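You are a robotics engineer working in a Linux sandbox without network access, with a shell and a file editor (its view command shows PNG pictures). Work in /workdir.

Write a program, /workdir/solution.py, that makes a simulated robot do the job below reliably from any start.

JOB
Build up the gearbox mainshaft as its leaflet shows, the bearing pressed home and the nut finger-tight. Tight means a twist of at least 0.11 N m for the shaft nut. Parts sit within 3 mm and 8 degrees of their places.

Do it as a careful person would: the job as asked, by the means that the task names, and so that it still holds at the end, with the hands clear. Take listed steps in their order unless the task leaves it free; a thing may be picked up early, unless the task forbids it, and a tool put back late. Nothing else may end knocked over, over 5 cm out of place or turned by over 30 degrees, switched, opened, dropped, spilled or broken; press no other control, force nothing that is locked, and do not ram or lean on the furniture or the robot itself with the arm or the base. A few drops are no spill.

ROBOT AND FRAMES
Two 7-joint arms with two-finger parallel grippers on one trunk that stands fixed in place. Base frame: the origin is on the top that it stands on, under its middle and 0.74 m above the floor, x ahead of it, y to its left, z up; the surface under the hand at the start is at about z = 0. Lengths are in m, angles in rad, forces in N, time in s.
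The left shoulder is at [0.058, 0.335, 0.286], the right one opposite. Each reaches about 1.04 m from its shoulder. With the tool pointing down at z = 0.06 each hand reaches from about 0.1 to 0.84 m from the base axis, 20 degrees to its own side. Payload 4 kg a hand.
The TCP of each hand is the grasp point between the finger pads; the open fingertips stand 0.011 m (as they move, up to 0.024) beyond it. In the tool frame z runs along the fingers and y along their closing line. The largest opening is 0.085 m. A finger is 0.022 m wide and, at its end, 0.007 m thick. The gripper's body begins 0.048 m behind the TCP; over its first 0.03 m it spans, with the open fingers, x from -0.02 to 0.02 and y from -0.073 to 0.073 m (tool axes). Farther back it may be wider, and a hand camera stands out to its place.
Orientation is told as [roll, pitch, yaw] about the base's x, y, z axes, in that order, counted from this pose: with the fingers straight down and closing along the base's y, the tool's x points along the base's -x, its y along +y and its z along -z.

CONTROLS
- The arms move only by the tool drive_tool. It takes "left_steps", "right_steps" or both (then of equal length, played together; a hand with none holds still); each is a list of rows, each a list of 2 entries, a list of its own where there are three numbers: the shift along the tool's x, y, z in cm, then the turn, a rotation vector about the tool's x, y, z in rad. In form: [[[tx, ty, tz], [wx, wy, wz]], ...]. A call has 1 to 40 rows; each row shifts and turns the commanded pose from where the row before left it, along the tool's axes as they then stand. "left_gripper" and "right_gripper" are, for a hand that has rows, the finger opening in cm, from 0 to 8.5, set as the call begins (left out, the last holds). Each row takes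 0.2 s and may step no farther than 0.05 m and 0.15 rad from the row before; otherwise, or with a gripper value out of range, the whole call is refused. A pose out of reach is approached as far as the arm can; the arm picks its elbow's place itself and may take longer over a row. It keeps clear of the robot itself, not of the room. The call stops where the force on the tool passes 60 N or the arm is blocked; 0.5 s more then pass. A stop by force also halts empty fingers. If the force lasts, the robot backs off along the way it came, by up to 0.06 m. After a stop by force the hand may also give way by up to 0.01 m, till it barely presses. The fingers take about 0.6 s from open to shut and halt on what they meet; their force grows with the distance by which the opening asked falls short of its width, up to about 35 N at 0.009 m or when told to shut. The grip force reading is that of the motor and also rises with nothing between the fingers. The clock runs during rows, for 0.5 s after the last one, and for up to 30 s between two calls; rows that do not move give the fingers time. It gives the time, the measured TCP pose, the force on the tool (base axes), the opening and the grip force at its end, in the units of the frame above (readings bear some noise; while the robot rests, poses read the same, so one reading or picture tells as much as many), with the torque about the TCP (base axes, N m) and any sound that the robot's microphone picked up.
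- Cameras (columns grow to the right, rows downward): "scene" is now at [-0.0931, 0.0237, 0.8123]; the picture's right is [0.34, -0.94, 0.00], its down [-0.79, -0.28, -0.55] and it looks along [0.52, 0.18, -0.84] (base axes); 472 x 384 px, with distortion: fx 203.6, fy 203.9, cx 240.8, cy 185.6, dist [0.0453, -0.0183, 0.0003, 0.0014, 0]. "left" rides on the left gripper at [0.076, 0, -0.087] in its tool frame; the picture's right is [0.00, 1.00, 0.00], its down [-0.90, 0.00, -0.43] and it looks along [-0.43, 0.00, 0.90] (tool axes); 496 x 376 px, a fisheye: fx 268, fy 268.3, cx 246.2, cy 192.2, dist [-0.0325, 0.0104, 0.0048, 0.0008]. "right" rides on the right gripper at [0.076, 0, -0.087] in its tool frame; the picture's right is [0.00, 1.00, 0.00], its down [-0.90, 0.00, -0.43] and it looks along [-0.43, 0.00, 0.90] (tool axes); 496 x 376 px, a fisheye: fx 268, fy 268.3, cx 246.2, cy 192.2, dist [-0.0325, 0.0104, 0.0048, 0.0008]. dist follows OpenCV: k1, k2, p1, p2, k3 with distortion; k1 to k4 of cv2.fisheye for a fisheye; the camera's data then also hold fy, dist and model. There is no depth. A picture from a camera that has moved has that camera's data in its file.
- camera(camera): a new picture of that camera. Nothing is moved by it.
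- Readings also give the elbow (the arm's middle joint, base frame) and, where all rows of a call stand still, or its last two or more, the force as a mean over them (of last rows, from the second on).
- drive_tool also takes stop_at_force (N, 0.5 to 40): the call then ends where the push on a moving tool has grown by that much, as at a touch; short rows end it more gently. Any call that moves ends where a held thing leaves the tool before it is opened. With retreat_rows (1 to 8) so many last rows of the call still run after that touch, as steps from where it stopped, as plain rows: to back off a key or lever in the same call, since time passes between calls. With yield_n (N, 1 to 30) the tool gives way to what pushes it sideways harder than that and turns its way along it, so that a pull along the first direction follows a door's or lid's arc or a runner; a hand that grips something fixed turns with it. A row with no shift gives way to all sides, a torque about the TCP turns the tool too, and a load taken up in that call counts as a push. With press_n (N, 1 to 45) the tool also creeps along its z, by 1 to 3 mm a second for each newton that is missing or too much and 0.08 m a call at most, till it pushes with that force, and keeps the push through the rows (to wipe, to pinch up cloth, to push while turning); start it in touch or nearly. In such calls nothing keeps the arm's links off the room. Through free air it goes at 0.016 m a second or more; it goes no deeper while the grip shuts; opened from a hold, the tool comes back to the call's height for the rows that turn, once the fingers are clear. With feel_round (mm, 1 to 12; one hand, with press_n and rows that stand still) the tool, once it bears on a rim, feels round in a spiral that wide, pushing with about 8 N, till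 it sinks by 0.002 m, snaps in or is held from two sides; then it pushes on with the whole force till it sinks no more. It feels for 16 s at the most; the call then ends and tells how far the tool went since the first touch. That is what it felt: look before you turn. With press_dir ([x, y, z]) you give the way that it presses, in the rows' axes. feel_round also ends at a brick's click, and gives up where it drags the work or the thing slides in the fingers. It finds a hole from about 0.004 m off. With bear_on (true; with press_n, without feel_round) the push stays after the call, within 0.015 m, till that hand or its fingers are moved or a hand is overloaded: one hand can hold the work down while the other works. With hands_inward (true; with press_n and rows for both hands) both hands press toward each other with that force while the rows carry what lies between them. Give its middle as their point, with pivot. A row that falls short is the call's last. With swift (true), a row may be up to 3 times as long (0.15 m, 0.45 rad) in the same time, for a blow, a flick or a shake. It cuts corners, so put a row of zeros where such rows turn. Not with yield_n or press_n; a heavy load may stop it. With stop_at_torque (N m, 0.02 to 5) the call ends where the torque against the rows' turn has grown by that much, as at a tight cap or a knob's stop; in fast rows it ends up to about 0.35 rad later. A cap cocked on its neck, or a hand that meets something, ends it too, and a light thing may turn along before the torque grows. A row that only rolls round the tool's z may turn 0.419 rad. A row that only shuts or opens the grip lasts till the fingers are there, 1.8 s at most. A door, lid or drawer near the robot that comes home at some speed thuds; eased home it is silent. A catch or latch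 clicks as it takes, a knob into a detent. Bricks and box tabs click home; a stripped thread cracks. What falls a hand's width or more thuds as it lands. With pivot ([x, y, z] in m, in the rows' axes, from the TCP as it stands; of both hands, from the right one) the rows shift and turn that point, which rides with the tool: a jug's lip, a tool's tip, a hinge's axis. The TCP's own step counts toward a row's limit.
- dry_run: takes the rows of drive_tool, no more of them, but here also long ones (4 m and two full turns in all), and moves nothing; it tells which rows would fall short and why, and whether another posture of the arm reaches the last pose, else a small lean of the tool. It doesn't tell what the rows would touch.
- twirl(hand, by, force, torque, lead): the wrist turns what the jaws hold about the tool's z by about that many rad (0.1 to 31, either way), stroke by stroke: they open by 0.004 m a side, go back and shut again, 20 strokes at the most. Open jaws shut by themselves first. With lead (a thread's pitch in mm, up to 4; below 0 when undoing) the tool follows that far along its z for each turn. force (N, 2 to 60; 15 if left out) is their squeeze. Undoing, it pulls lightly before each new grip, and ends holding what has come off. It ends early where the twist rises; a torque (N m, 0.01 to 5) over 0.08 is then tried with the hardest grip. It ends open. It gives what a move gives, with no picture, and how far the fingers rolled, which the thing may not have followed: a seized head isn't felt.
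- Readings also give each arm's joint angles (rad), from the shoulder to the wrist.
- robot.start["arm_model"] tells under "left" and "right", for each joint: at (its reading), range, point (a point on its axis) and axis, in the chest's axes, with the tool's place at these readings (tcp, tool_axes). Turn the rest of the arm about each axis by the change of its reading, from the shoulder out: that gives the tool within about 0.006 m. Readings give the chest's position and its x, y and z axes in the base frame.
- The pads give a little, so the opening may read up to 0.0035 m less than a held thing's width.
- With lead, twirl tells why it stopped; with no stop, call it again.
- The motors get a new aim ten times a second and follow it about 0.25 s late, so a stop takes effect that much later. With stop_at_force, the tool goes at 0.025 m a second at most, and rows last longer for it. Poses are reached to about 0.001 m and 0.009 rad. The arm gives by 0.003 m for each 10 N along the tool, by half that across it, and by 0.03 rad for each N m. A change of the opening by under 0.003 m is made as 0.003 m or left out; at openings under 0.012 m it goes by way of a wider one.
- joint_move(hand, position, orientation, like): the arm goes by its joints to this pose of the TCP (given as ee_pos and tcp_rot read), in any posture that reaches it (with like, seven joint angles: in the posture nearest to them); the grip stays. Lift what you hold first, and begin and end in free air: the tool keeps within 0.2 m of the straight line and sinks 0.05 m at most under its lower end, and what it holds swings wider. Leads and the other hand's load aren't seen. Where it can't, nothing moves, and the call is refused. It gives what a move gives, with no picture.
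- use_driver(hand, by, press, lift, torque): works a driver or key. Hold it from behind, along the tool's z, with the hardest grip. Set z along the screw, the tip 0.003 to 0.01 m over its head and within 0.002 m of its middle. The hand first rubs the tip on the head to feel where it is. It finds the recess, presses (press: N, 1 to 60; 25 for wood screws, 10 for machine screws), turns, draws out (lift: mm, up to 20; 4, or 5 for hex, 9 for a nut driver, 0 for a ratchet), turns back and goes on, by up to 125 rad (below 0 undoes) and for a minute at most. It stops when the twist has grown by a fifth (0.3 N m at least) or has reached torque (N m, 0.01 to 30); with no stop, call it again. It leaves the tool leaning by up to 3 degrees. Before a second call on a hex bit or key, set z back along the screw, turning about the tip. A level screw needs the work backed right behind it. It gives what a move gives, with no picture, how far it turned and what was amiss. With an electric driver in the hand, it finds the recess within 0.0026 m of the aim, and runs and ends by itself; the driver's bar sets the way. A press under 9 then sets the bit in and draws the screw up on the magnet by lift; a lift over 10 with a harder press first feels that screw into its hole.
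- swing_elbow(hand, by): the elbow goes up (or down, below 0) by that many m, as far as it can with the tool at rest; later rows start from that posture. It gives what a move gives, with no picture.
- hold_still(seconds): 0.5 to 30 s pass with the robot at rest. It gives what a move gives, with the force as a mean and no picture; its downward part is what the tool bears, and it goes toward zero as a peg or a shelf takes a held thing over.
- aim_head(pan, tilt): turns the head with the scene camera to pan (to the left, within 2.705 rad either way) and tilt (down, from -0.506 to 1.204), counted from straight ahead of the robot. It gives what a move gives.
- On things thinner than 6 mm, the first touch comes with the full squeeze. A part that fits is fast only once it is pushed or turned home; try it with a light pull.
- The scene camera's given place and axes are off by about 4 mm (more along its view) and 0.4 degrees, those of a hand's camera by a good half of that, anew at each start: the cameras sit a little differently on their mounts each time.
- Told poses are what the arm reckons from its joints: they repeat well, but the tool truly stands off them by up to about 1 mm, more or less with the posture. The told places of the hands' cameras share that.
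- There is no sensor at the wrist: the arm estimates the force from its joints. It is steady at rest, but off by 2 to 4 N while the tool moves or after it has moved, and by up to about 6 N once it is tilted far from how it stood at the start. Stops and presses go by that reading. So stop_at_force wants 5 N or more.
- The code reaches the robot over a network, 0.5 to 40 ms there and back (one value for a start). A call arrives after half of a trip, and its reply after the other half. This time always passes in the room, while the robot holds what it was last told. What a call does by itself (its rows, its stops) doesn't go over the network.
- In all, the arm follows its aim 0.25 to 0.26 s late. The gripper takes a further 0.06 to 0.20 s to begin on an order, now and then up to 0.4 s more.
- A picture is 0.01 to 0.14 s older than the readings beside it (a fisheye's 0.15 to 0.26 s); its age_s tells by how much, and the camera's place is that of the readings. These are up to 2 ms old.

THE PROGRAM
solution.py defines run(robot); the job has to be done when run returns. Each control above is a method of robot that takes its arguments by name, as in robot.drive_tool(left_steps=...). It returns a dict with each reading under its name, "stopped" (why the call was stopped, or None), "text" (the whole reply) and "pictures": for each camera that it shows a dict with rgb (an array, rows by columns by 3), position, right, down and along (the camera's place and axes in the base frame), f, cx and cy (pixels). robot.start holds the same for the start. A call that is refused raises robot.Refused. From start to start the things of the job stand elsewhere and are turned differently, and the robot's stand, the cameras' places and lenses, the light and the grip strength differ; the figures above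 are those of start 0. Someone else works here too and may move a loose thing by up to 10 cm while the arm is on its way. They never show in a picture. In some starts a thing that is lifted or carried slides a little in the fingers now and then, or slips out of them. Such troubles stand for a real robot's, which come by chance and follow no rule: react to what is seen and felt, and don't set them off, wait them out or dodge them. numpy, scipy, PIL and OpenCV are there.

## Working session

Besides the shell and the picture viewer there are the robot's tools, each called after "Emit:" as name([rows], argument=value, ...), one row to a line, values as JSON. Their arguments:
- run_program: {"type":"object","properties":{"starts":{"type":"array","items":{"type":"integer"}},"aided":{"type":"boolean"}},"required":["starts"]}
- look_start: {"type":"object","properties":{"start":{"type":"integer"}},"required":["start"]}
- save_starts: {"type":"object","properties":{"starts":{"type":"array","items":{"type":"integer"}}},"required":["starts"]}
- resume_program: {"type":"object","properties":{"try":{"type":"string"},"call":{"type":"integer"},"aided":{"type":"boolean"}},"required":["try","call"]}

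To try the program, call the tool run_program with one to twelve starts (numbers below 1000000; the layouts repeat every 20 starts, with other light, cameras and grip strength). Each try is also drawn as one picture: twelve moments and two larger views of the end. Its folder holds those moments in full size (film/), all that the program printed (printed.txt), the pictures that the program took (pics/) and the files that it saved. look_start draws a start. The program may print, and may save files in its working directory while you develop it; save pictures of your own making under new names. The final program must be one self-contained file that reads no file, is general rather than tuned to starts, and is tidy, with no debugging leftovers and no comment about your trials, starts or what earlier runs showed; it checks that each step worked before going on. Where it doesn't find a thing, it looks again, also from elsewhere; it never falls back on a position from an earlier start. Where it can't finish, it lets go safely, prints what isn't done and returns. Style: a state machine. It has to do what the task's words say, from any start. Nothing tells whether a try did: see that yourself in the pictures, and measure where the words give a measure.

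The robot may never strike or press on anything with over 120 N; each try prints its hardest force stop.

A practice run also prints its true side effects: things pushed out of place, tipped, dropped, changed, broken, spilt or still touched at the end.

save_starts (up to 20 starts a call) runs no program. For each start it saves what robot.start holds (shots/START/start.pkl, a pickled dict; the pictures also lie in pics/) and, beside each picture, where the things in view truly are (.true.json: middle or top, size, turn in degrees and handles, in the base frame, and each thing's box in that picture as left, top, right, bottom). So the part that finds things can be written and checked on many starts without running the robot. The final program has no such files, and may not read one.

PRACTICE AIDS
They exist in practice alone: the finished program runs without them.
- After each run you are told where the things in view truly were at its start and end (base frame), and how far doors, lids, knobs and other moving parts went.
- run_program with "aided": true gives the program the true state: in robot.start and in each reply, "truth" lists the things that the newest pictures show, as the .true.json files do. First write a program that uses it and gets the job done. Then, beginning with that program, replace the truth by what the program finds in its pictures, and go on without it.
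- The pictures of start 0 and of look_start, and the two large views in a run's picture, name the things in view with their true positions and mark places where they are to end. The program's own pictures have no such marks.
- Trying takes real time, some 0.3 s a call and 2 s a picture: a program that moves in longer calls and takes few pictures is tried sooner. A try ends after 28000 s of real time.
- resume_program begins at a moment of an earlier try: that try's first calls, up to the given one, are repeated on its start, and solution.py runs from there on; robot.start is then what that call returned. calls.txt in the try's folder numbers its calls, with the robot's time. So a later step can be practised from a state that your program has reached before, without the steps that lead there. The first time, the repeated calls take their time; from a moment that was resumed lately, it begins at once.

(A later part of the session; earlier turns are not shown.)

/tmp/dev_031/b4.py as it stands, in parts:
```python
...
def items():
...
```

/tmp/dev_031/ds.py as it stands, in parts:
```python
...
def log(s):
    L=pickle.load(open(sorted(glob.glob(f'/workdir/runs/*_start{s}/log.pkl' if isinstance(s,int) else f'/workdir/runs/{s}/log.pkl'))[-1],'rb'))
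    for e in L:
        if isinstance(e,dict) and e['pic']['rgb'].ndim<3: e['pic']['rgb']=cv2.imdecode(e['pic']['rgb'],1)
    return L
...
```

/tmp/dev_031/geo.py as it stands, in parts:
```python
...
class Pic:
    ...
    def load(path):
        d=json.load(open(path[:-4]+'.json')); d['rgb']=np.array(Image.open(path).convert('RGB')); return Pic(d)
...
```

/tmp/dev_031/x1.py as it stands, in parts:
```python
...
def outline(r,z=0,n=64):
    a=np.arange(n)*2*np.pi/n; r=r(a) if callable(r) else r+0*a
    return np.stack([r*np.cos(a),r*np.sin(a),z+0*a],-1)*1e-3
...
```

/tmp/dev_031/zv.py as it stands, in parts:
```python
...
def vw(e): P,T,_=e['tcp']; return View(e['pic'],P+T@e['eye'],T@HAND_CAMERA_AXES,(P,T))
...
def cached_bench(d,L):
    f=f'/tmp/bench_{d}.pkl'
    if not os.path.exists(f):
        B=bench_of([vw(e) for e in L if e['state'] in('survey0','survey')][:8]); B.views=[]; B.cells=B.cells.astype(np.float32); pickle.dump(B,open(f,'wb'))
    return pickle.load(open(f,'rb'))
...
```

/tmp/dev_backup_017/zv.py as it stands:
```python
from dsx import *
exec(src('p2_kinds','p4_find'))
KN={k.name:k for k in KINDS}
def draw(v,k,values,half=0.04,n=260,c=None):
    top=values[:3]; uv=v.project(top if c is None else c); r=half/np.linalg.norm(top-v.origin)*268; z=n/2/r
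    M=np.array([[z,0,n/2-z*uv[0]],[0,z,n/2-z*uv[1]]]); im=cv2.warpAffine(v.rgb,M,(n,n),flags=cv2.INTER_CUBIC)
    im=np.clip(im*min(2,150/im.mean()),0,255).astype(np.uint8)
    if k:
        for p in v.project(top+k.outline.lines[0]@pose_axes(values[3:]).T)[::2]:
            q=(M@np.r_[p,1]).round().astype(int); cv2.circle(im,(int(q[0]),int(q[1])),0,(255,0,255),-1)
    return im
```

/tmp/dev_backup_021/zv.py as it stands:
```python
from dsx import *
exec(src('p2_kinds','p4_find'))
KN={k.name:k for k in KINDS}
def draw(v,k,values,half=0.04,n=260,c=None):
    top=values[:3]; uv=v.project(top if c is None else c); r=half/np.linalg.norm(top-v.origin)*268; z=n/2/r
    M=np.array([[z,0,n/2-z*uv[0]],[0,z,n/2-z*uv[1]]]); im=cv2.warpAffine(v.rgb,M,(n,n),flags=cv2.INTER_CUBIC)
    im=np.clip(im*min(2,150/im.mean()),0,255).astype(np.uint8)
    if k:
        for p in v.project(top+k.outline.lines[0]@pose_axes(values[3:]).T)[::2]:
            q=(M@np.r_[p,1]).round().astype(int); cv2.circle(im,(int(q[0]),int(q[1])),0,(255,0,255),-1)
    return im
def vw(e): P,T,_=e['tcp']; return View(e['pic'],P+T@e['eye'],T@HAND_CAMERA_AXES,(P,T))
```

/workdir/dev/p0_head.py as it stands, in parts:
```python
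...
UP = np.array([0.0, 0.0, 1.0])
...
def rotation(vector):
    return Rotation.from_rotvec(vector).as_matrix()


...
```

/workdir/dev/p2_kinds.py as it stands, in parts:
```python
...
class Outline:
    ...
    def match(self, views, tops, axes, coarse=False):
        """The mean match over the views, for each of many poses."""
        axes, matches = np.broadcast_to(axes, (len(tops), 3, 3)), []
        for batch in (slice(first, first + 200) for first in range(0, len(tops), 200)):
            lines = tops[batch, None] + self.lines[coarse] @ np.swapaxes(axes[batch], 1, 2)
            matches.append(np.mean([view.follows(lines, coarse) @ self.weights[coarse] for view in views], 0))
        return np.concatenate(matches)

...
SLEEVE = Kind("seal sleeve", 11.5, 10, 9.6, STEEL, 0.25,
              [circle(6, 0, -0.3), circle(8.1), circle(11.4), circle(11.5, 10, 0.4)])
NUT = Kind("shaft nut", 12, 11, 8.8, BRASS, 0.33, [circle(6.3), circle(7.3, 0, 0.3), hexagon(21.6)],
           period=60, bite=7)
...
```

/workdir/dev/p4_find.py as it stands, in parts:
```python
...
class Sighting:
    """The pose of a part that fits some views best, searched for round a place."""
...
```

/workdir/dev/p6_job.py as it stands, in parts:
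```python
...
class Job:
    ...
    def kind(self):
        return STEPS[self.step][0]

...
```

View /workdir/pics/m.png

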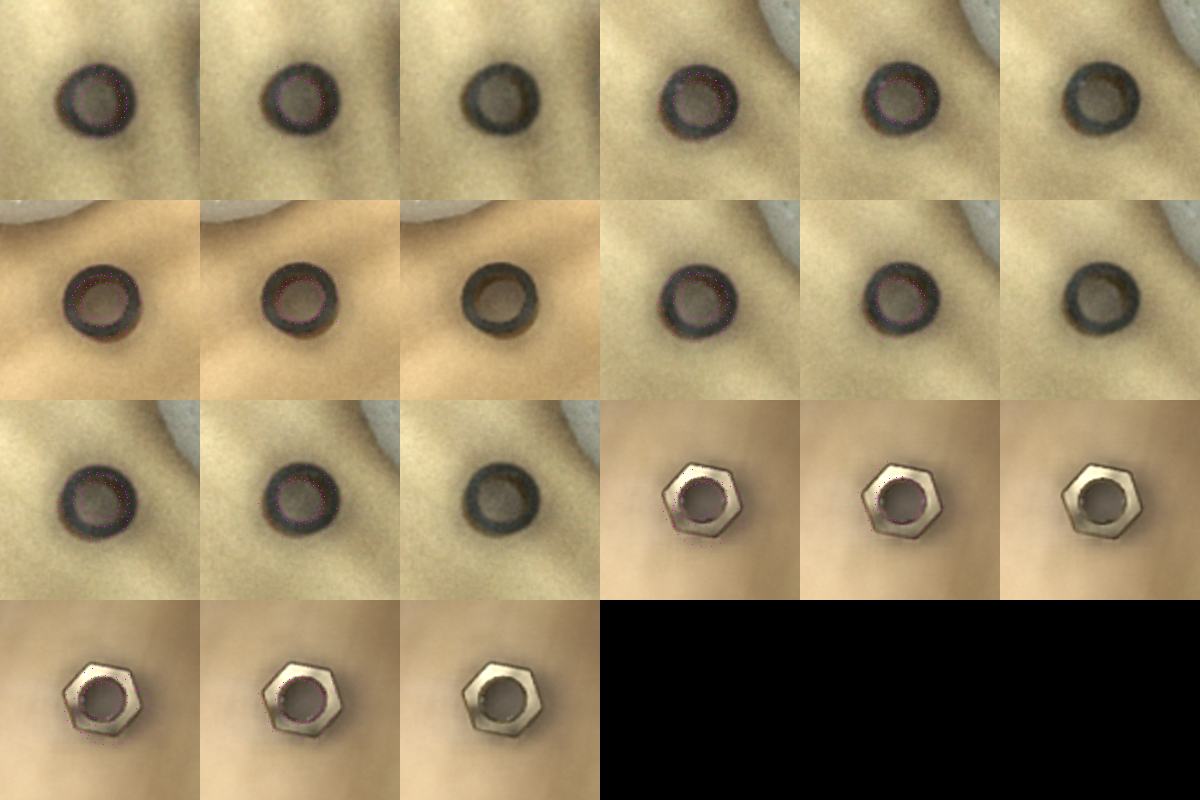

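```bash
cd /workdir/dev; cat dsx.py | head -40; cat dbg.py | head -90; ls ../runs/*/log.pkl | wc -l; nproc
```

```text
from ds import *
from functools import cached_property
exec(src('p0_head','p1_view'))
MA=np.array([[0,1,0],[-0.9026,0,-0.4305],[-0.4305,0,0.9026]]).T
CAL=pickle.load(open('/workdir/dev/cal.pkl','rb'))
def view(e,s):
    P,T,_=e['tcp']; return View(e['pic'],P+T@(HAND_CAMERA+CAL[s,e['cam']]),T@MA,(P,T))
import pickle, time, resource
np.set_printoptions(precision=3,suppress=True,linewidth=200)
LOG=[]; TRUTH=[None]; NOW={'state':'','step':0}; OUT=open('debug.txt','w'); T0=time.time(); JOB=[None]; HELD=[None]; PLACES={}
def say(*a): print('    ',*[np.round(x,3) if isinstance(x,(float,np.floating)) else (np.round(x,1) if isinstance(x,np.ndarray) and np.abs(x).max()>0.9 else x) for x in a],file=OUT,flush=True)
def note(job,state):
    JOB[0]=job; NOW.update(state=state.__name__,step=job.step); print(f"[{job.step} {STEPS[min(job.step,12)][0].name}] {state.__name__} t={max(a.reply['t'] for a in job.arms):.0f} real={time.time()-T0:.0f} pic={len(LOG)} mem={resource.getrusage(0).ru_maxrss>>10}",file=OUT,flush=True)
def record(arm,reply):
    TRUTH[0]=reply.get('truth'); pic=dict(reply['pictures'][arm.side]); pic['rgb']=cv2.imencode('.png',np.asarray(pic['rgb']))[1]
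    LOG.append(dict(NOW,cam=arm.side,pic=pic,truth=TRUTH[0],tcp=(arm.position,arm.axes,arm.opening),eye=arm.eye))
def heard(arm):
    r=arm.reply; extra=[l[:200] for l in r['text'].split('\n') if 'heard' in l or 'reach' in l]
    if extra or (r['stopped'] and "row's line" not in r['text']): say('!',arm.position,(r['stopped'] or '')[:160],extra)
    if r.get('truth'): TRUTH[0]=r['truth']
    h=JOB[0].hold; t=h and arm is JOB[0].arm and nearest(h.kind.name,arm.position)
    if not t: HELD[0]=None; return
    now=np.r_[1000*arm.axes.T@(np.array(t['centre'])-arm.position),t['tilt']-np.degrees(np.arccos(min(1,-arm.axes[2,2])))]
    if HELD[0] is not None and (np.linalg.norm((now-HELD[0])[:3])>2.2 or abs(now[3]-HELD[0][3])>4): say('SLID',HELD[0],'->',now,'at',arm.position,'gap',arm.opening); HELD[0]=now
    if HELD[0] is None: HELD[0]=now
def nearest(name,p):
    T=[t for t in TRUTH[0] or [] if t['name']==name]
    return min(T,key=lambda t:np.linalg.norm(np.array(t['centre'])-p)) if T else None
def against_truth(S):
    LOG[-1]['sight']=(S.kind.name,S.values,S.merit); t=nearest(S.kind.name,S.centre)
    return ['merit',round(S.merit,2),S.centre,'tilt',round(np.degrees(S.tilt))]+(['err',(1000*(S.centre-t['centre'])).round(1),'true tilt',t['tilt']] if t else [])
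def true_shaft():
    t=nearest('gearbox mainshaft',np.zeros(3)); return np.r_[t['centre'][:2],0.196] if t else np.zeros(3)
def true_nut(arm):
    TRUTH[0]=arm.reply.get('truth'); t=nearest('shaft nut',arm.position); return t and (t['foot_top_z'][0],t['yaw'])
def in_hand(job,new,match):
    h=job.hold; a=job.arm; LOG[-1]['hold']=(h.kind.name,h.top,h.tilt,h.turn); t=nearest(h.kind.name,a.position)
    say('hand',round(match,2),'change',(1000*(new.top-h.top)).round(1),np.degrees([new.tilt-h.tilt,new.turn-h.turn]).round(1),*(['true-new',(1000*(a.axes.T@(np.array(t['centre'])-a.position)-(new.top+new.foot)/2)).round(1),'tilt',t['tilt']] if t else []))
def true_part(job):
    TRUTH[0]=job.arm.reply.get('truth') or TRUTH[0]; k,z=STEPS[job.step]
    T=[t for t in TRUTH[0] or [] if t['name']==k.name and np.linalg.norm(np.array(t['centre'][:2])-job.shaft[:2])<0.02]
    t=T and max(T,key=lambda t:t['centre'][2])
    return t and ('TRUE foot',t['foot_top_z'][0],'OK' if abs(t['foot_top_z'][0]-z)<0.0025 else 'WRONG',t['tilt'],t.get('yaw'))
def seat_log(job,match):
    LOG[-1]['shaft']=job.shaft; say('seat',round(float(match),2),true_part(job))
def dump(): pickle.dump(LOG,open('log.pkl','wb'))

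def dry_log(text,poses):
    ok='fall short' not in text
    if not ok: DRY.write(f"{NOW} {poses[-1][0]} h={split_axes(poses[-1][1])[0]:.2f} lean={split_axes(poses[-1][1])[1]} n={len(poses)} {text[:400]!r}\n"); DRY.flush()
    return ok
DRY=open('dry.txt','w')

120
2
```

```bash
cd /workdir; grep -v SLID runs/037_start241/debug.txt | awk '/4 double/{f=1} /5 thrust/{f=0} f' | cut -c1-210 | head -170; cat runs/037_start241/printed.txt | tail -30
```

```text
[4 double sliding gear] choose t=361 real=359 pic=45 mem=373
     candidates [0.14, 0.02, -0.01, -0.03, -0.04]
[4 double sliding gear] inspect t=361 real=386 pic=45 mem=373
     ! [0.448 0.582 0.361]  ['left hand out of reach, approached as far as the arm can: row 20 (row 20: joint 1 at its end (1 is at the shoulder); short by 0.031 m and 0.087 rad)']
     ! [0.449 0.584 0.362]  ['left hand out of reach, approached as far as the arm can: row 2 (row 2: joint 1 at its end (1 is at the shoulder); short by 0.037 m and 0.105 rad)']
     ! [0.448 0.584 0.363]  ['left hand out of reach, approached as far as the arm can: row 2 (row 2: joint 1 at its end (1 is at the shoulder); short by 0.037 m and 0.105 rad)']
     unwind left [0.448 0.584 0.363] [-3.058, -0.771, -1.499, 1.215, -0.817, 1.862, 0.897]
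     unwound [0.277 0.85  0.38 ] [-1.145, 0.653, 0.096, 0.695, -0.065, 1.792, 0.038] None
     grasp right [ 0.321 -0.077  0.035] heading 2.21 tilt 1.4  lean 0.52 cost 24.2
     from [ 0.337 -0.154  0.2  ] cost 0.1 effort 3.093
     look merit -0.08 [ 0.338 -0.098  0.022] tilt 106 err [ 244.3 -527.7    2.2] true tilt 14
     SETBACK something else lies there
[4 double sliding gear] choose t=399 real=408 pic=46 mem=373
[4 double sliding gear] inspect t=399 real=408 pic=46 mem=373
     grasp left [0.093 0.439 0.049] heading 0.68 tilt -0.8  lean 0.59 cost 5.7
     from [0.076 0.476 0.146] cost 0.0 effort 3.326
     look merit 0.47 [0.093 0.431 0.021] tilt 14 err [-0.7  1.   1.2] true tilt 14
[4 double sliding gear] approach t=411 real=418 pic=47 mem=373
     grasp left [0.089 0.437 0.05 ] heading 0.98 tilt -0.6  lean 0.52 cost 5.1
     hover merit 0.09 [0.095 0.431 0.021] tilt 19 err [0.8 1.1 1.1] true tilt 14
     grasp left [0.091 0.442 0.05 ] heading 0.96 tilt -0.6  lean 0.51 cost 6.0
[4 double sliding gear] take t=420 real=426 pic=48 mem=373
     closed 0.04 off [-0.237 -0.138  0.558] hold [-3.5 -0.  17.1] -0.592
     ! [0.088 0.443 0.058] stopped in row 3 (left hand): the held thing left the tool; the commanded pose is now the measured one []
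[4 double sliding gear] recover t=430 real=432 pic=48 mem=373
     SETBACK slipped out of the fingers
[4 double sliding gear] survey t=431 real=433 pic=48 mem=373
     stand [0.264 0.249 0.196] -0.002 0.569 [0.255 0.25  0.   ] [0.269 0.14 ]
[4 double sliding gear] choose t=456 real=457 pic=56 mem=379
     candidates [(0.03, 1.0), (-0.1, 0.5), (-0.02, 1.0), 0.07, (-0.13, 0.5)]
[4 double sliding gear] inspect t=456 real=475 pic=56 mem=379
     grasp left [0.637 0.08  0.039] heading -0.85 tilt -1.2 U lean 0.52 cost 121.3
     from [0.599 0.029 0.201] cost 0.751 effort 3.292
     ! [0.631 0.493 0.343] stopped in row 16 (left hand): the force on the tool passed its limit at 60 N (the readings are from after the stop); the commanded pose is now the measured one []
     SETBACK no way to look at it
[4 double sliding gear] survey t=484 real=485 pic=56 mem=379
     ! [0.514 0.569 0.365]  ['left hand out of reach, approached as far as the arm can: row 20 (row 20: joint 1 at its end (1 is at the shoulder); short by 0.04 m and 0.052 rad)']
     ! [0.514 0.571 0.365]  ['left hand out of reach, approached as far as the arm can: row 2 (row 2: joint 1 at its end (1 is at the shoulder); short by 0.037 m and 0.052 rad)']
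     ! [0.514 0.572 0.366]  ['left hand out of reach, approached as far as the arm can: row 2 (row 2: joint 1 at its end (1 is at the shoulder); short by 0.037 m and 0.052 rad)']
     unwind left [0.514 0.572 0.366] [-3.061, -0.819, -1.494, 1.112, -0.983, 1.876, 0.393]
     unwound [0.277 0.85  0.38 ] [-1.131, 0.651, 0.131, 0.698, -0.082, 1.791, 0.052] None
     stand [0.265 0.247 0.196] 0.0 0.49 [0.255 0.251 0.   ] [0.27  0.142]
[4 double sliding gear] choose t=521 real=516 pic=64 mem=390
     candidates [(0.02, 0.5), (-0.01, 0.5), (-0.1, 0.5), (-0.11, 0.5), 0.03]
[4 double sliding gear] inspect t=521 real=535 pic=64 mem=390
     none playable 0
     SETBACK out of reach
[4 double sliding gear] choose t=521 real=535 pic=64 mem=390
[4 double sliding gear] inspect t=521 real=535 pic=64 mem=390
     grasp left [0.3   0.306 0.062] heading -0.07 tilt 1.4 U lean 1.03 cost 22.8
     from [0.314 0.353 0.13 ] cost 0.0 effort 1.658
     look merit 0.02 [0.292 0.279 0.053] tilt 103 err [ 203.2 -139.2   32.7] true tilt 12
     SETBACK something else lies there
[4 double sliding gear] choose t=552 real=549 pic=65 mem=390
[4 double sliding gear] inspect t=552 real=549 pic=65 mem=390
     none playable 0
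     SETBACK out of reach
[4 double sliding gear] survey t=552 real=549 pic=65 mem=390
     ! [0.494 0.577 0.363]  ['left hand out of reach, approached as far as the arm can: row 20 (row 20: joint 1 at its end (1 is at the shoulder); short by 0.032 m and 0.035 rad)']
     ! [0.493 0.578 0.364]  ['left hand out of reach, approached as far as the arm can: row 2 (row 2: joint 1 at its end (1 is at the shoulder); short by 0.035 m and 0.052 rad)']
     ! [0.494 0.579 0.364]  ['left hand out of reach, approached as far as the arm can: row 2 (row 2: joint 1 at its end (1 is at the shoulder); short by 0.035 m and 0.052 rad)']
     unwind left [0.494 0.579 0.364] [-3.061, -0.757, -1.567, 1.173, -0.894, 1.813, 0.419]
     unwound [0.278 0.85  0.38 ] [-1.131, 0.658, 0.127, 0.688, -0.08, 1.803, 0.049] None
     stand [0.265 0.25  0.196] -0.015 0.501 [0.256 0.251 0.   ] [0.27  0.141]
[4 double sliding gear] choose t=588 real=583 pic=73 mem=420
     candidates [(0.09, 1.0), (-0.09, 0.5), (-0.1, 0.5), (-0.11, 0.5), (-0.12, 0.5)]
[4 double sliding gear] inspect t=588 real=605 pic=73 mem=420
     grasp left [0.619 0.242 0.04 ] heading 0.55 tilt -1.0 U lean 0.4 cost 207.0
     from [0.576 0.226 0.291] cost 0.0 effort 5.297
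     look merit -0.35 [0.622 0.257 0.024] tilt 104 err [ 533.4 -160.6    3.9] true tilt 12
     SETBACK something else lies there
[4 double sliding gear] choose t=620 real=618 pic=74 mem=420
[4 double sliding gear] inspect t=620 real=618 pic=74 mem=420
     grasp left [0.319 0.231 0.074] heading -2.83 tilt -0.8 U lean 0.57 cost 19.4
     from [0.35  0.163 0.103] cost 0.0 effort 1.213
     look merit -0.04 [0.308 0.237 0.054] tilt 104 err [ 218.8 -181.3   33.7] true tilt 12
     SETBACK something else lies there
[4 double sliding gear] choose t=625 real=624 pic=75 mem=420
[4 double sliding gear] inspect t=625 real=624 pic=75 mem=420
     grasp left [0.247 0.287 0.063] heading 1.95 tilt 0.8 U lean 1.03 cost 162.7
     from [0.231 0.177 0.131] cost 0.0 effort 1.45
     look merit -0.07 [0.239 0.273 0.052] tilt 105 err [ 149.7 -144.9   32.4] true tilt 12
     SETBACK something else lies there
[4 double sliding gear] survey t=630 real=632 pic=76 mem=420
     ! [0.505 0.573 0.365]  ['left hand out of reach, approached as far as the arm can: row 19 (row 19: joint 1 at its end (1 is at the shoulder); short by 0.003 m and 0.0 rad)']
     ! [0.505 0.573 0.365]  ['left hand out of reach, approached as far as the arm can: row 2 (row 2: joint 1 at its end (1 is at the shoulder); short by 0.037 m and 0.052 rad)']
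     ! [0.506 0.574 0.365]  ['left hand out of reach, approached as far as the arm can: row 2 (row 2: joint 1 at its end (1 is at the shoulder); short by 0.036 m and 0.052 rad)']
     unwind left [0.506 0.574 0.365] [-3.063, -0.775, -1.566, 1.138, -0.915, 1.833, 0.38]
     unwound [0.278 0.85  0.38 ] [-1.136, 0.66, 0.112, 0.682, -0.07, 1.805, 0.042] None
     stand [0.266 0.247 0.196] -0.006 0.458 [0.255 0.251 0.   ] [0.14 0.27]
[4 double sliding gear] choose t=668 real=663 pic=84 mem=420
     candidates [(0.02, 0.5), (-0.09, 0.5), (-0.1, 0.5), 0.04, -0.0]
[4 double sliding gear] inspect t=668 real=683 pic=84 mem=420
     grasp left [0.246 0.198 0.067] heading -1.6 tilt 1.0 U lean 0.58 cost 20.2
     from [0.196 0.163 0.13 ] cost 0.0 effort 1.706
     look merit 0.08 [0.238 0.223 0.052] tilt 105 err [ 148.6 -194.6   32.3] true tilt 12
     SETBACK something else lies there
[4 double sliding gear] choose t=700 real=697 pic=85 mem=420
[4 double sliding gear] inspect t=700 real=697 pic=85 mem=420
     grasp left [0.296 0.29  0.06 ] heading 1.61 tilt 1.0  lean 0.86 cost 14.8
     from [0.33  0.218 0.13 ] cost 0.0 effort 1.421
     look merit 0.09 [0.293 0.28  0.052] tilt 104 err [ 203.7 -138.5   32.5] true tilt 12
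     SETBACK something else lies there
[4 double sliding gear] choose t=706 real=704 pic=86 mem=420
[4 double sliding gear] inspect t=706 real=704 pic=86 mem=420
     none playable 0
     SETBACK out of reach
[4 double sliding gear] survey t=706 real=705 pic=86 mem=420
     stand [0.264 0.251 0.196] -0.013 0.556 [0.256 0.25  0.   ] [0.27  0.141]
[4 double sliding gear] choose t=736 real=732 pic=94 mem=440
     candidates [(0.05, 1.0), (-0.05, 1.0), (-0.02, 1.0), 0.09, (-0.12, 0.5)]
[4 double sliding gear] inspect t=736 real=748 pic=94 mem=440
     grasp left [0.616 0.178 0.041] heading 0.05 tilt -1.0 U lean 0.58 cost 220.0
     from [0.569 0.193 0.294] cost 0.0 effort 5.345
     look merit -0.4 [0.621 0.187 0.023] tilt 104 err [ 532.1 -231.4    3.1] true tilt 12
     SETBACK has been moved
[4 double sliding gear] survey t=766 real=761 pic=95 mem=440
     stand [0.265 0.247 0.196] -0.007 0.552 [0.254 0.251 0.   ] [0.271 0.141]
[4 double sliding gear] choose t=797 real=788 pic=103 mem=440
     candidates [(-0.14, 0.5), (-0.16, 0.5), 0.04, (-0.18, 0.5), (-0.21, 1.0)]
[4 double sliding gear] inspect t=797 real=802 pic=103 mem=440
     grasp left [0.291 0.297 0.069] heading 1.81 tilt 0.8 U lean 0.57 cost 27.9
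     from [0.311 0.189 0.131] cost 0.0 effort 1.316
     look merit -0.03 [0.293 0.276 0.052] tilt 101 err [ 204.  -142.    32.3] true tilt 12
     SETBACK something else lies there
[4 double sliding gear] choose t=824 real=814 pic=104 mem=440
[4 double sliding gear] inspect t=824 real=814 pic=104 mem=440
     grasp left [0.248 0.294 0.068] heading 1.53 tilt 1.0 U lean 0.58 cost 26.7
     from [0.213 0.192 0.131] cost 0.0 effort 1.328
     look merit -0.0 [0.239 0.274 0.054] tilt 103 err [ 150.1 -144.1   33.7] true tilt 12
     SETBACK something else lies there
[4 double sliding gear] survey t=830 real=819 pic=105 mem=440
     stand [0.264 0.25  0.196] -0.022 0.52 [0.255 0.251 0.   ] [0.27 0.14]
[4 double sliding gear] choose t=859 real=843 pic=113 mem=440
     candidates [(0.08, 1.0), 0.06, 0.05, (-0.15, 0.5), (-0.03, 0.5)]
[4 double sliding gear] inspect t=859 real=860 pic=113 mem=440
     grasp left [0.639 0.472 0.04 ] heading 0.86 tilt -1.2 U lean 0.51 cost 163.9
     from [0.613 0.431 0.292] cost 0.0 effort 5.329
     look merit -0.5 [0.661 0.467 0.022] tilt 104 err [572.4  49.3   1.5] true tilt 12
     SETBACK has been moved
[4 double sliding gear] survey t=887 real=872 pic=114 mem=440
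     stand [0.265 0.247 0.196] 0.001 0.516 [0.256 0.25  0.   ] [0.141 0.269]
[4 double sliding gear] choose t=916 real=898 pic=122 mem=441
     candidates [(-0.11, 0.5), 0.03, (-0.18, 0.5), -0.03, -0.04]
[4 double sliding gear] inspect t=916 real=917 pic=122 mem=441
     unwind right [ 0.395 -0.349  0.378] [1.756, -0.25, 1.55, 1.606, 0.244, 1.543, -0.264]
     unwound [ 0.394 -0.349  0.38 ] [-0.148, 0.054, -0.091, 1.569, 0.005, 1.522, 0.009] None
     grasp left [0.249 0.212 0.068] heading -1.78 tilt 1.0 U lean 0.78 cost 75.1
     from [0.273 0.308 0.133] cost 0.05 effort 1.387
     look merit -0.03 [0.24  0.224 0.054] tilt 101 err [ 150.9 -194.1   34.3] true tilt 12
     SETBACK something else lies there
[4 double sliding gear] choose t=956 real=934 pic=123 mem=441
[4 double sliding gear] inspect t=956 real=934 pic=123 mem=441
     grasp left [0.089 0.427 0.049] heading 0.7 tilt -0.8  lean 0.62 cost 5.9
     from [0.112 0.497 0.078] cost 0.3 effort 3.748
     look merit 0.3 [0.089 0.42  0.02 ] tilt 15 err [-0.2  1.9  0.3] true tilt 12
[4 double sliding gear] approach t=970 real=944 pic=124 mem=441
     grasp left [0.084 0.427 0.048] heading 1.16 tilt -0.6  lean 0.58 cost 5.4
     hover merit 0.15 [0.089 0.42  0.021] tilt 15 err [-0.3  2.1  0.9] true tilt 12
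     grasp left [0.083 0.427 0.049] heading 1.2 tilt -0.6  lean 0.58 cost 5.4
[4 double sliding gear] take t=979 real=952 pic=125 mem=441
     closed 0.042 off [ 0.644  0.03  -0.849] hold [ 0.2 -0.  12.7] -0.599
[4 double sliding gear] set_down t=990 real=957 pic=125 mem=441
     set down [0.292 0.456 0.012]
[4 double sliding gear] inspect t=1000 real=963 pic=125 mem=441
     grasp left [0.292 0.456 0.055] heading 1.57 tilt 0.0  lean 0.0 cost 1.2
     from [0.292 0.38  0.099] cost 0.0 effort 0.784
     look merit 0.45 [0.293 0.454 0.03 ] tilt 0 err [0.5 0.5 1.1] true tilt 0
[4 double sliding gear] approach t=1004 real=968 pic=126 mem=441
     grasp left [0.293 0.454 0.056] heading 1.55 tilt 0.0  lean 0.0 cost 1.2
thrust collar: slipped out of the fingers
double sliding gear: something else lies there
double sliding gear: slipped out of the fingers
double sliding gear: no way to look at it
double sliding gear: out of reach
double sliding gear: something else lies there
double sliding gear: out of reach
double sliding gear: something else lies there
double sliding gear: something else lies there
double sliding gear: something else lies there
double sliding gear: something else lies there
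double sliding gear: something else lies there
double sliding gear: out of reach
double sliding gear: has been moved
double sliding gear: something else lies there
double sliding gear: something else lies there
double sliding gear: has been moved
double sliding gear: something else lies there
double sliding gear: slipped out of the fingers
ball bearing: slipped out of the fingers
The mainshaft is built up.
```

```bash
cd /workdir; cat dev/p3_arm.py; ls runs/037_start241/pics | head -8; ls runs/037_start241/film
```

```text
class Arm:
    """One arm with its gripper and camera. Every move starts from the measured pose."""

    def __init__(self, robot, side):
        self.robot, self.side, self.sign = robot, side, 1 if side == "left" else -1
        model = robot.start["arm_model"][side]
        self.shoulder = np.array(model["point"][1]) + robot.start["chest position"]
        self.roll_sense = np.sign(model["axis"][6][2])
        self.eye, self.open_pictures = HAND_CAMERA, []
        self.read(robot.start)

    def read(self, reply):
        self.reply = reply
        self.position = np.array(reply[self.side + "_ee_pos"])
        turn = Rotation.from_euler("xyz", reply[self.side + "_tcp_rot"]).as_matrix()
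        self.axes = turn @ TOOL_AT_REST
        self.opening = reply[self.side + "_finger_gap"]
        self.joints = reply[self.side + "_joint angles"]
        self.roll = self.roll_sense * self.joints[6]

    def look(self):
        reply = self.robot.camera(camera=self.side)
        picture = reply["pictures"][self.side]
        if self.opening > WIDE_OPEN - 0.001 and len(self.open_pictures) < 5:
            self.open_pictures.append(picture)
            self.eye = find_eye(self.open_pictures)
        record(self, reply)  #DBG
        tool = self.position, self.axes
        return View(picture, self.position + self.axes @ self.eye, self.axes @ HAND_CAMERA_AXES, tool)

    def polar(self, position, axes):
        """Bearing, distance and height of the wrist from the shoulder."""
        wrist = position - WRIST_TO_TCP * axes[:, 2] - self.shoulder
        return np.array([np.arctan2(wrist[1], wrist[0]), np.hypot(wrist[0], wrist[1]), wrist[2]])

    def roll_at(self, position, axes):
        return wrap(split_axes(axes)[0] - self.polar(position, axes)[0])

    def reaches(self, position, axes):
        bearing, out, height = self.polar(position, axes)
        return (0.258 < np.hypot(out, height) < 0.715 and out > 0.165 and abs(bearing) < 1.9
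                and abs(self.roll_at(position, axes)) < 2.5)

    def wound_up(self):
        """Whether the joints of the shoulder have turned far against each other."""
        return abs(self.joints[0] + self.sign * self.polar(self.position, self.axes)[0]) > 1.3

    def unwind(self, position, axes):
        """Goes by the joints to a pose, in the plain posture with the elbow up."""
        plain = [-self.sign * self.polar(position, axes)[0], 0.4, 0.0, 1.4, 0.0, 1.35, 0.0]
        orientation = Rotation.from_matrix(axes @ TOOL_AT_REST).as_euler("xyz")
        with suppress(self.robot.Refused):
            self.read(self.robot.joint_move(hand=self.side, position=position.tolist(),
                                            orientation=orientation.tolist(), like=plain))

    def within_reach(self, position, nearest, farthest):
        """The place drawn in or pushed out until its distance from the shoulder suits."""
        offset = (position - self.shoulder) * [1, 1, 0]
        return position - offset + unit(offset) * np.clip(np.linalg.norm(offset), nearest, farthest)

    def line(self, position, axes, step=0.04, start=None):
        """Poses along a straight line."""
        origin, origin_axes = start or (self.position, self.axes)
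        turn = rotation_vector(axes @ origin_axes.T)
        count = int(max(np.linalg.norm(position - origin) / step, np.linalg.norm(turn) / 0.13)) + 1
        return [(origin + s * (position - origin), rotation(s * turn) @ origin_axes)
                for s in np.arange(1, count + 1) / count]

    def arc(self, start, end):
        """Poses along a way round the shoulder on which the wrist does not wind up."""
        first, last = (np.r_[self.polar(p, a)[:2], p[2], self.roll_at(p, a), split_axes(a)[1]] for p, a in (start, end))
        first[3] = self.roll + wrap(first[3] - self.roll)
        for count in range(1, 80):
            poses = []
            for bearing, out, height, roll, *lean in np.linspace(first, last, count + 1):
                a = rotation(lean) @ tool_axes(bearing + roll)
                p = self.shoulder + out * np.array([np.cos(bearing), np.sin(bearing), 0.0]) + WRIST_TO_TCP * a[:, 2]
                poses.append((np.r_[p[:2], height], a))
            if all(np.linalg.norm(q - p) < 0.045 and np.trace(a.T @ b) > 1 + 2 * np.cos(0.14)
                   for (p, a), (q, b) in pairwise(poses)):
                break
        return poses[1:]

    def route(self, position, axes, height):
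        """Poses that go up to a height, across, and down."""
        first, last = (np.r_[p[:2], max(p[2], height)] for p in (self.position, position))
        return (self.line(first, self.axes) + self.arc((first, self.axes), (last, axes))
                + self.line(position, axes, start=(last, axes)))

    def steps(self, poses):
        rows = [[(100 * a.T @ (q - p)).tolist(), rotation_vector(a.T @ b).tolist()]
                for (p, a), (q, b) in pairwise([(self.position, self.axes)] + poses)]
        return {self.side + "_steps": rows}

    def can_play(self, poses):
        sparse = poses[::-(len(poses) // 40 + 1)][::-1]
        try:
            return dry_log(self.robot.dry_run(**self.steps(sparse))["text"], poses)  #DBG
#FIN            return "fall short" not in self.robot.dry_run(**self.steps(sparse))["text"]
        except self.robot.Refused:
            return False

    def drive(self, poses, opening=None, **options):
        """Plays the poses; returns whether the last one was reached."""
        if opening is not None:
            options[self.side + "_gripper"] = 100 * float(np.clip(opening, 0.0, WIDE_OPEN))
        for first in range(0, len(poses), 40):
            self.read(self.robot.drive_tool(**self.steps(poses[first:first + 40]), **options))
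            heard(self)  #DBG
            if self.reply["stopped"] or "out of reach" in self.reply["text"]:
                return False
        return True

    def move(self, position, axes, step=0.04, **options):
        """Goes straight to a pose and lets the arm come to rest."""
        return self.drive(self.line(position, axes, step) + [(position, axes)], **options)

    def feel(self, position, axes):
        """Goes slowly to a pose, but no farther than to a touch."""
        return self.drive(self.line(position, axes, 0.004), stop_at_force=6)

    def twirl(self, angle):
        """Turns the held nut along its thread; returns how far it turned and whether the twist stopped it."""
        self.read(self.robot.twirl(hand=self.side, by=angle, lead=NUT_PITCH * np.sign(angle), torque=NUT_TWIST))
        return self.reply["fingers rolled"], "twist" in (self.reply["stopped"] or "")

    def wait(self, rows=2, **options):
        self.drive([(self.position, self.axes)] * rows, **options)


000_left.json
000_left.png
000_right.json
000_right.png
000_scene.json
000_scene.png
002_scene.json
002_scene.png
00_0s.png
01_46s.png
02_91s.png
03_147s.png
04_241s.png
05_342s.png
06_576s.png
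07_772s.png
08_994s.png
09_1257s.png
10_1476s.png
11_1810s.png
```

View /workdir/runs/037_start241/film.png

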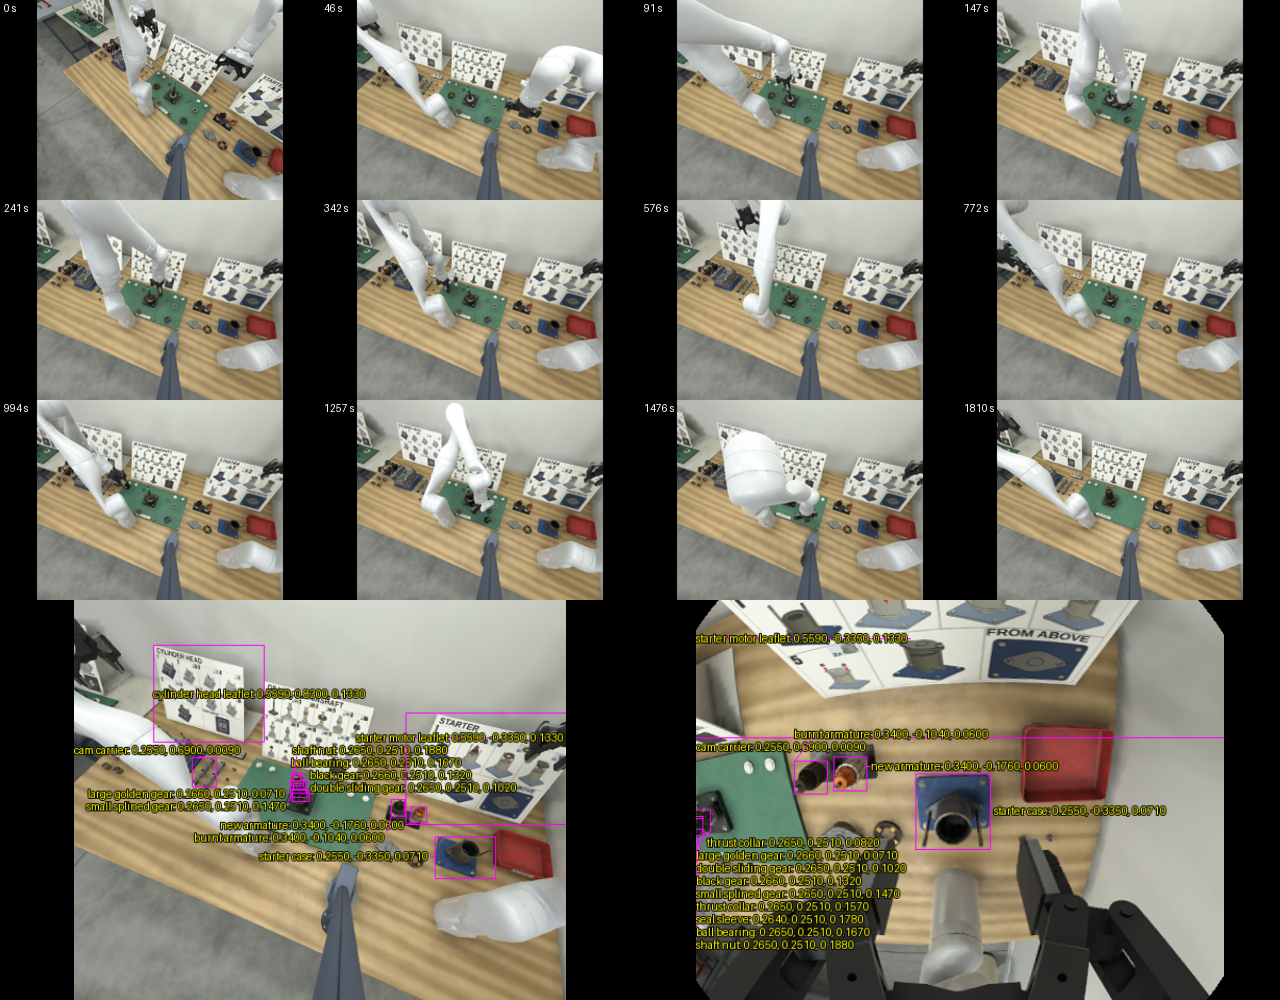

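```bash
cd /workdir; python - <<'E'
import json,glob
for d in sorted(glob.glob('shots/*'),key=lambda s:int(s.split('/')[1]))[:20]:
    T={}
    for f in glob.glob(d+'/**/*.true.json',recursive=True):
        j=json.load(open(f)); j=j if isinstance(j,list) else j.get('things',j)
        for t in j: T[t['name']]=t
    s=T.get('gearbox mainshaft'); 
    print(d, s and s.get('centre'), [(n[:12],t.get('centre'),t.get('size')) for n,t in T.items() if 'leaflet' in n and 'gear' in n])
print(list(T))
E
```

```text
shots/0 None []
shots/1 None []
shots/2 [0.365, 0.0, 0.104] []
shots/3 None []
shots/4 None []
shots/5 None []
shots/6 [0.315, 0.2, 0.104] []
shots/7 None []
shots/8 None []
shots/9 None []
shots/10 None []
shots/11 [0.315, 0.25, 0.104] []
shots/12 None []
shots/13 None []
shots/14 None []
shots/15 None []
shots/16 None []
shots/17 None []
shots/18 None []
shots/19 [0.315, 0.05, 0.104] []
['thrust collar', 'bronze bush', 'large golden gear', 'double sliding gear', 'black gear', 'small splined gear', 'seal sleeve', 'ball bearing', 'shaft nut', 'burnt armature', 'new armature', 'gearbox mainshaft']
```

```bash
cd /workdir/dev; export OMP_NUM_THREADS=1 OPENBLAS_NUM_THREADS=1; cat > z18.py <<'E'
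from zv import *
import glob,sys
D=[p.split('/')[-2] for p in sorted(glob.glob('../runs/*/log.pkl'))][-64:][int(sys.argv[1])::2]
def contrast(S):
    m=[S.kind.outline.match(S.views,S.top[None],S.axes@rotation(UP*t))[0] for t in (0,S.kind.period/2)]
    return m[0]-m[1]
for d in D:
    try:
        L=log(d); B=cached_bench(d,L)
    except Exception as x: print(d,'ERR',x); continue
    for e in L:
        if e['state']=='inspect' and 'sight' in e and e['sight'][0] in('seal sleeve','shaft nut') and e['sight'][2]>0.2 and np.linalg.norm(e['sight'][1][3:5])<0.3:
            c=e['sight'][1][:3]; v=vw(e)
            T=[t for t in e['truth'] or [] if np.linalg.norm(np.array(t['centre'][:2])-c[:2])<0.005]
            N=Sighting(NUT,[v],B,c,0.004); S=Sighting(SLEEVE,[v],B,c,0.004)
            print(d,'due',e['sight'][0],'true',T and T[0]['name'],'nut %.2f tilt %.2f contrast %.2f sleeve %.2f'%(N.merit,N.tilt,contrast(N),S.merit),flush=True)
E
(timeout 550 python z18.py 0 > /tmp/z18a.txt 2>&1 &) ; timeout 550 python z18.py 1 > /tmp/z18b.txt 2>&1; sleep 5; cat /tmp/z18?.txt | awk '{print $3,$4,$6,$7,$(NF-7),$(NF-6),$(NF-4),$(NF-2),$NF}' | sort -k3,4 -k8,8n | awk '{print}' | cut -c1-70 | column -c 200 | head -70
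```

```text
bash: column: command not found
```

```bash
cd /workdir/dev; python - <<'E'
import re,collections,numpy as np
R=collections.defaultdict(list)
for f in ('/tmp/z18a.txt','/tmp/z18b.txt'):
    for l in open(f):
        m=re.match(r'(\S+) due (.*) true (.*) nut (\S+) tilt (\S+) contrast (\S+) sleeve (\S+)',l)
        if not m: print(l[:100]); continue
        R[m[2],m[3]].append([float(m[i]) for i in (4,5,6,7)])
for k,v in R.items():
    v=np.array(v); print(k,len(v)); 
    for i,n in enumerate(('nut','tilt','contrast','sleeve')): print('   ',n,np.percentile(v[:,i],[0,5,25,50,75,95,100]).round(2))
E
python - <<'E'
from ds import *
import glob
seen={}
for p in sorted(glob.glob('/workdir/runs/*/log.pkl'))[-70:]:
    d=p.split('/')[-2]; s=int(d.split('start')[1])%20
    if s in seen: continue
    L=log(d); T={t['name']:t for e in L[:12] for t in e['truth'] or []}
    if 'gearbox mainshaft' in T:
        seen[s]=1; print(s,T['gearbox mainshaft']['centre'],[(n[:8],t['centre'],t.get('size')) for n,t in T.items() if 'leaflet' in n][:2])
E
```

```text
('seal sleeve', 'seal sleeve') 63
    nut [0.01 0.04 0.15 0.3  0.35 0.54 0.56]
    tilt [0.   0.   0.   0.58 0.64 0.7  0.99]
    contrast [0.01 0.01 0.02 0.05 0.11 0.13 0.15]
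    sleeve [0.33 0.38 0.54 0.59 0.64 0.67 0.7 ]
('shaft nut', 'shaft nut') 141
    nut [0.29 0.42 0.47 0.51 0.55 0.6  0.66]
    tilt [0.   0.   0.   0.   0.   0.   0.37]
    contrast [0.02 0.1  0.14 0.16 0.18 0.2  0.23]
    sleeve [-0.15 -0.01  0.13  0.21  0.27  0.33  0.38]
('seal sleeve', 'shaft nut') 1
    nut [0.49 0.49 0.49 0.49 0.49 0.49 0.49]
    tilt [0. 0. 0. 0. 0. 0. 0.]
    contrast [0.16 0.16 0.16 0.16 0.16 0.16 0.16]
    sleeve [0.24 0.24 0.24 0.24 0.24 0.24 0.24]
('shaft nut', '[]') 5
    nut [0.26 0.31 0.5  0.5  0.51 0.53 0.54]
    tilt [0. 0. 0. 0. 0. 0. 0.]
    contrast [0.12 0.12 0.12 0.16 0.18 0.19 0.19]
    sleeve [0.11 0.11 0.12 0.21 0.23 0.27 0.28]
('seal sleeve', '[]') 3
    nut [0.15 0.16 0.18 0.22 0.26 0.3  0.31]
    tilt [0.   0.06 0.28 0.57 0.6  0.62 0.62]
    contrast [0.03 0.04 0.06 0.09 0.12 0.14 0.14]
    sleeve [0.52 0.52 0.54 0.55 0.57 0.59 0.59]
('shaft nut', 'seal sleeve') 1
    nut [0.29 0.29 0.29 0.29 0.29 0.29 0.29]
    tilt [0. 0. 0. 0. 0. 0. 0.]
    contrast [0.02 0.02 0.02 0.02 0.02 0.02 0.02]
    sleeve [0.54 0.54 0.54 0.54 0.54 0.54 0.54]
9 [0.265, 0.25, 0.104] [('mainshaf', [0.535, 0.249, 0.133], [0.42, 0.193, 0.265])]
14 [0.265, 0.25, 0.104] [('mainshaf', [0.564, 0.214, 0.133], [0.42, 0.193, 0.265])]
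16 [0.265, 0.25, 0.104] [('mainshaf', [0.561, 0.264, 0.133], [0.42, 0.193, 0.265])]
2 [0.365, 0.0, 0.104] [('mainshaf', [0.657, 0.003, 0.133], [0.42, 0.193, 0.265])]
1 [0.265, 0.25, 0.104] [('mainshaf', [0.515, 0.293, 0.133], [0.42, 0.193, 0.265])]
4 [0.265, 0.3, 0.104] [('mainshaf', [0.571, 0.282, 0.133], [0.42, 0.193, 0.265])]
6 [0.315, 0.2, 0.104] [('mainshaf', [0.618, 0.216, 0.133], [0.42, 0.193, 0.265])]
11 [0.315, 0.25, 0.104] [('mainshaf', [0.598, 0.311, 0.133], [0.42, 0.193, 0.265])]
12 [0.365, 0.25, 0.104] [('mainshaf', [0.667, 0.254, 0.133], [0.42, 0.193, 0.265])]
13 [0.315, 0.25, 0.104] [('mainshaf', [0.604, 0.273, 0.133], [0.42, 0.193, 0.265])]
15 [0.315, 0.4, 0.104] [('mainshaf', [0.611, 0.405, 0.133], [0.42, 0.193, 0.265])]
17 [0.315, 0.35, 0.104] [('mainshaf', [0.598, 0.321, 0.133], [0.42, 0.193, 0.265])]
18 [0.365, 0.0, 0.104] [('mainshaf', [0.618, 0.082, 0.133], [0.42, 0.193, 0.265])]
19 [0.315, 0.05, 0.104] [('mainshaf', [0.612, 0.014, 0.133], [0.42, 0.193, 0.265])]
10 [0.365, 0.25, 0.104] [('mainshaf', [0.668, 0.221, 0.133], [0.42, 0.193, 0.265])]
0 [0.365, 0.25, 0.104] [('mainshaf', [0.66, 0.243, 0.133], [0.42, 0.193, 0.265])]
3 [0.315, 0.05, 0.104] [('mainshaf', [0.571, -0.001, 0.133], [0.42, 0.193, 0.265])]
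5 [0.265, 0.3, 0.104] [('mainshaf', [0.549, 0.28, 0.133], [0.42, 0.193, 0.265]), ('starter ', [0.559, -0.285, 0.133], [0.42, 0.193, 0.265])]
7 [0.315, 0.05, 0.104] [('mainshaf', [0.606, 0.117, 0.133], [0.42, 0.193, 0.265])]
8 [0.265, 0.0, 0.104] [('mainshaf', [0.562, -0.028, 0.133], [0.42, 0.193, 0.265]), ('cylinder', [0.558, 0.58, 0.133], [0.42, 0.193, 0.265])]
```

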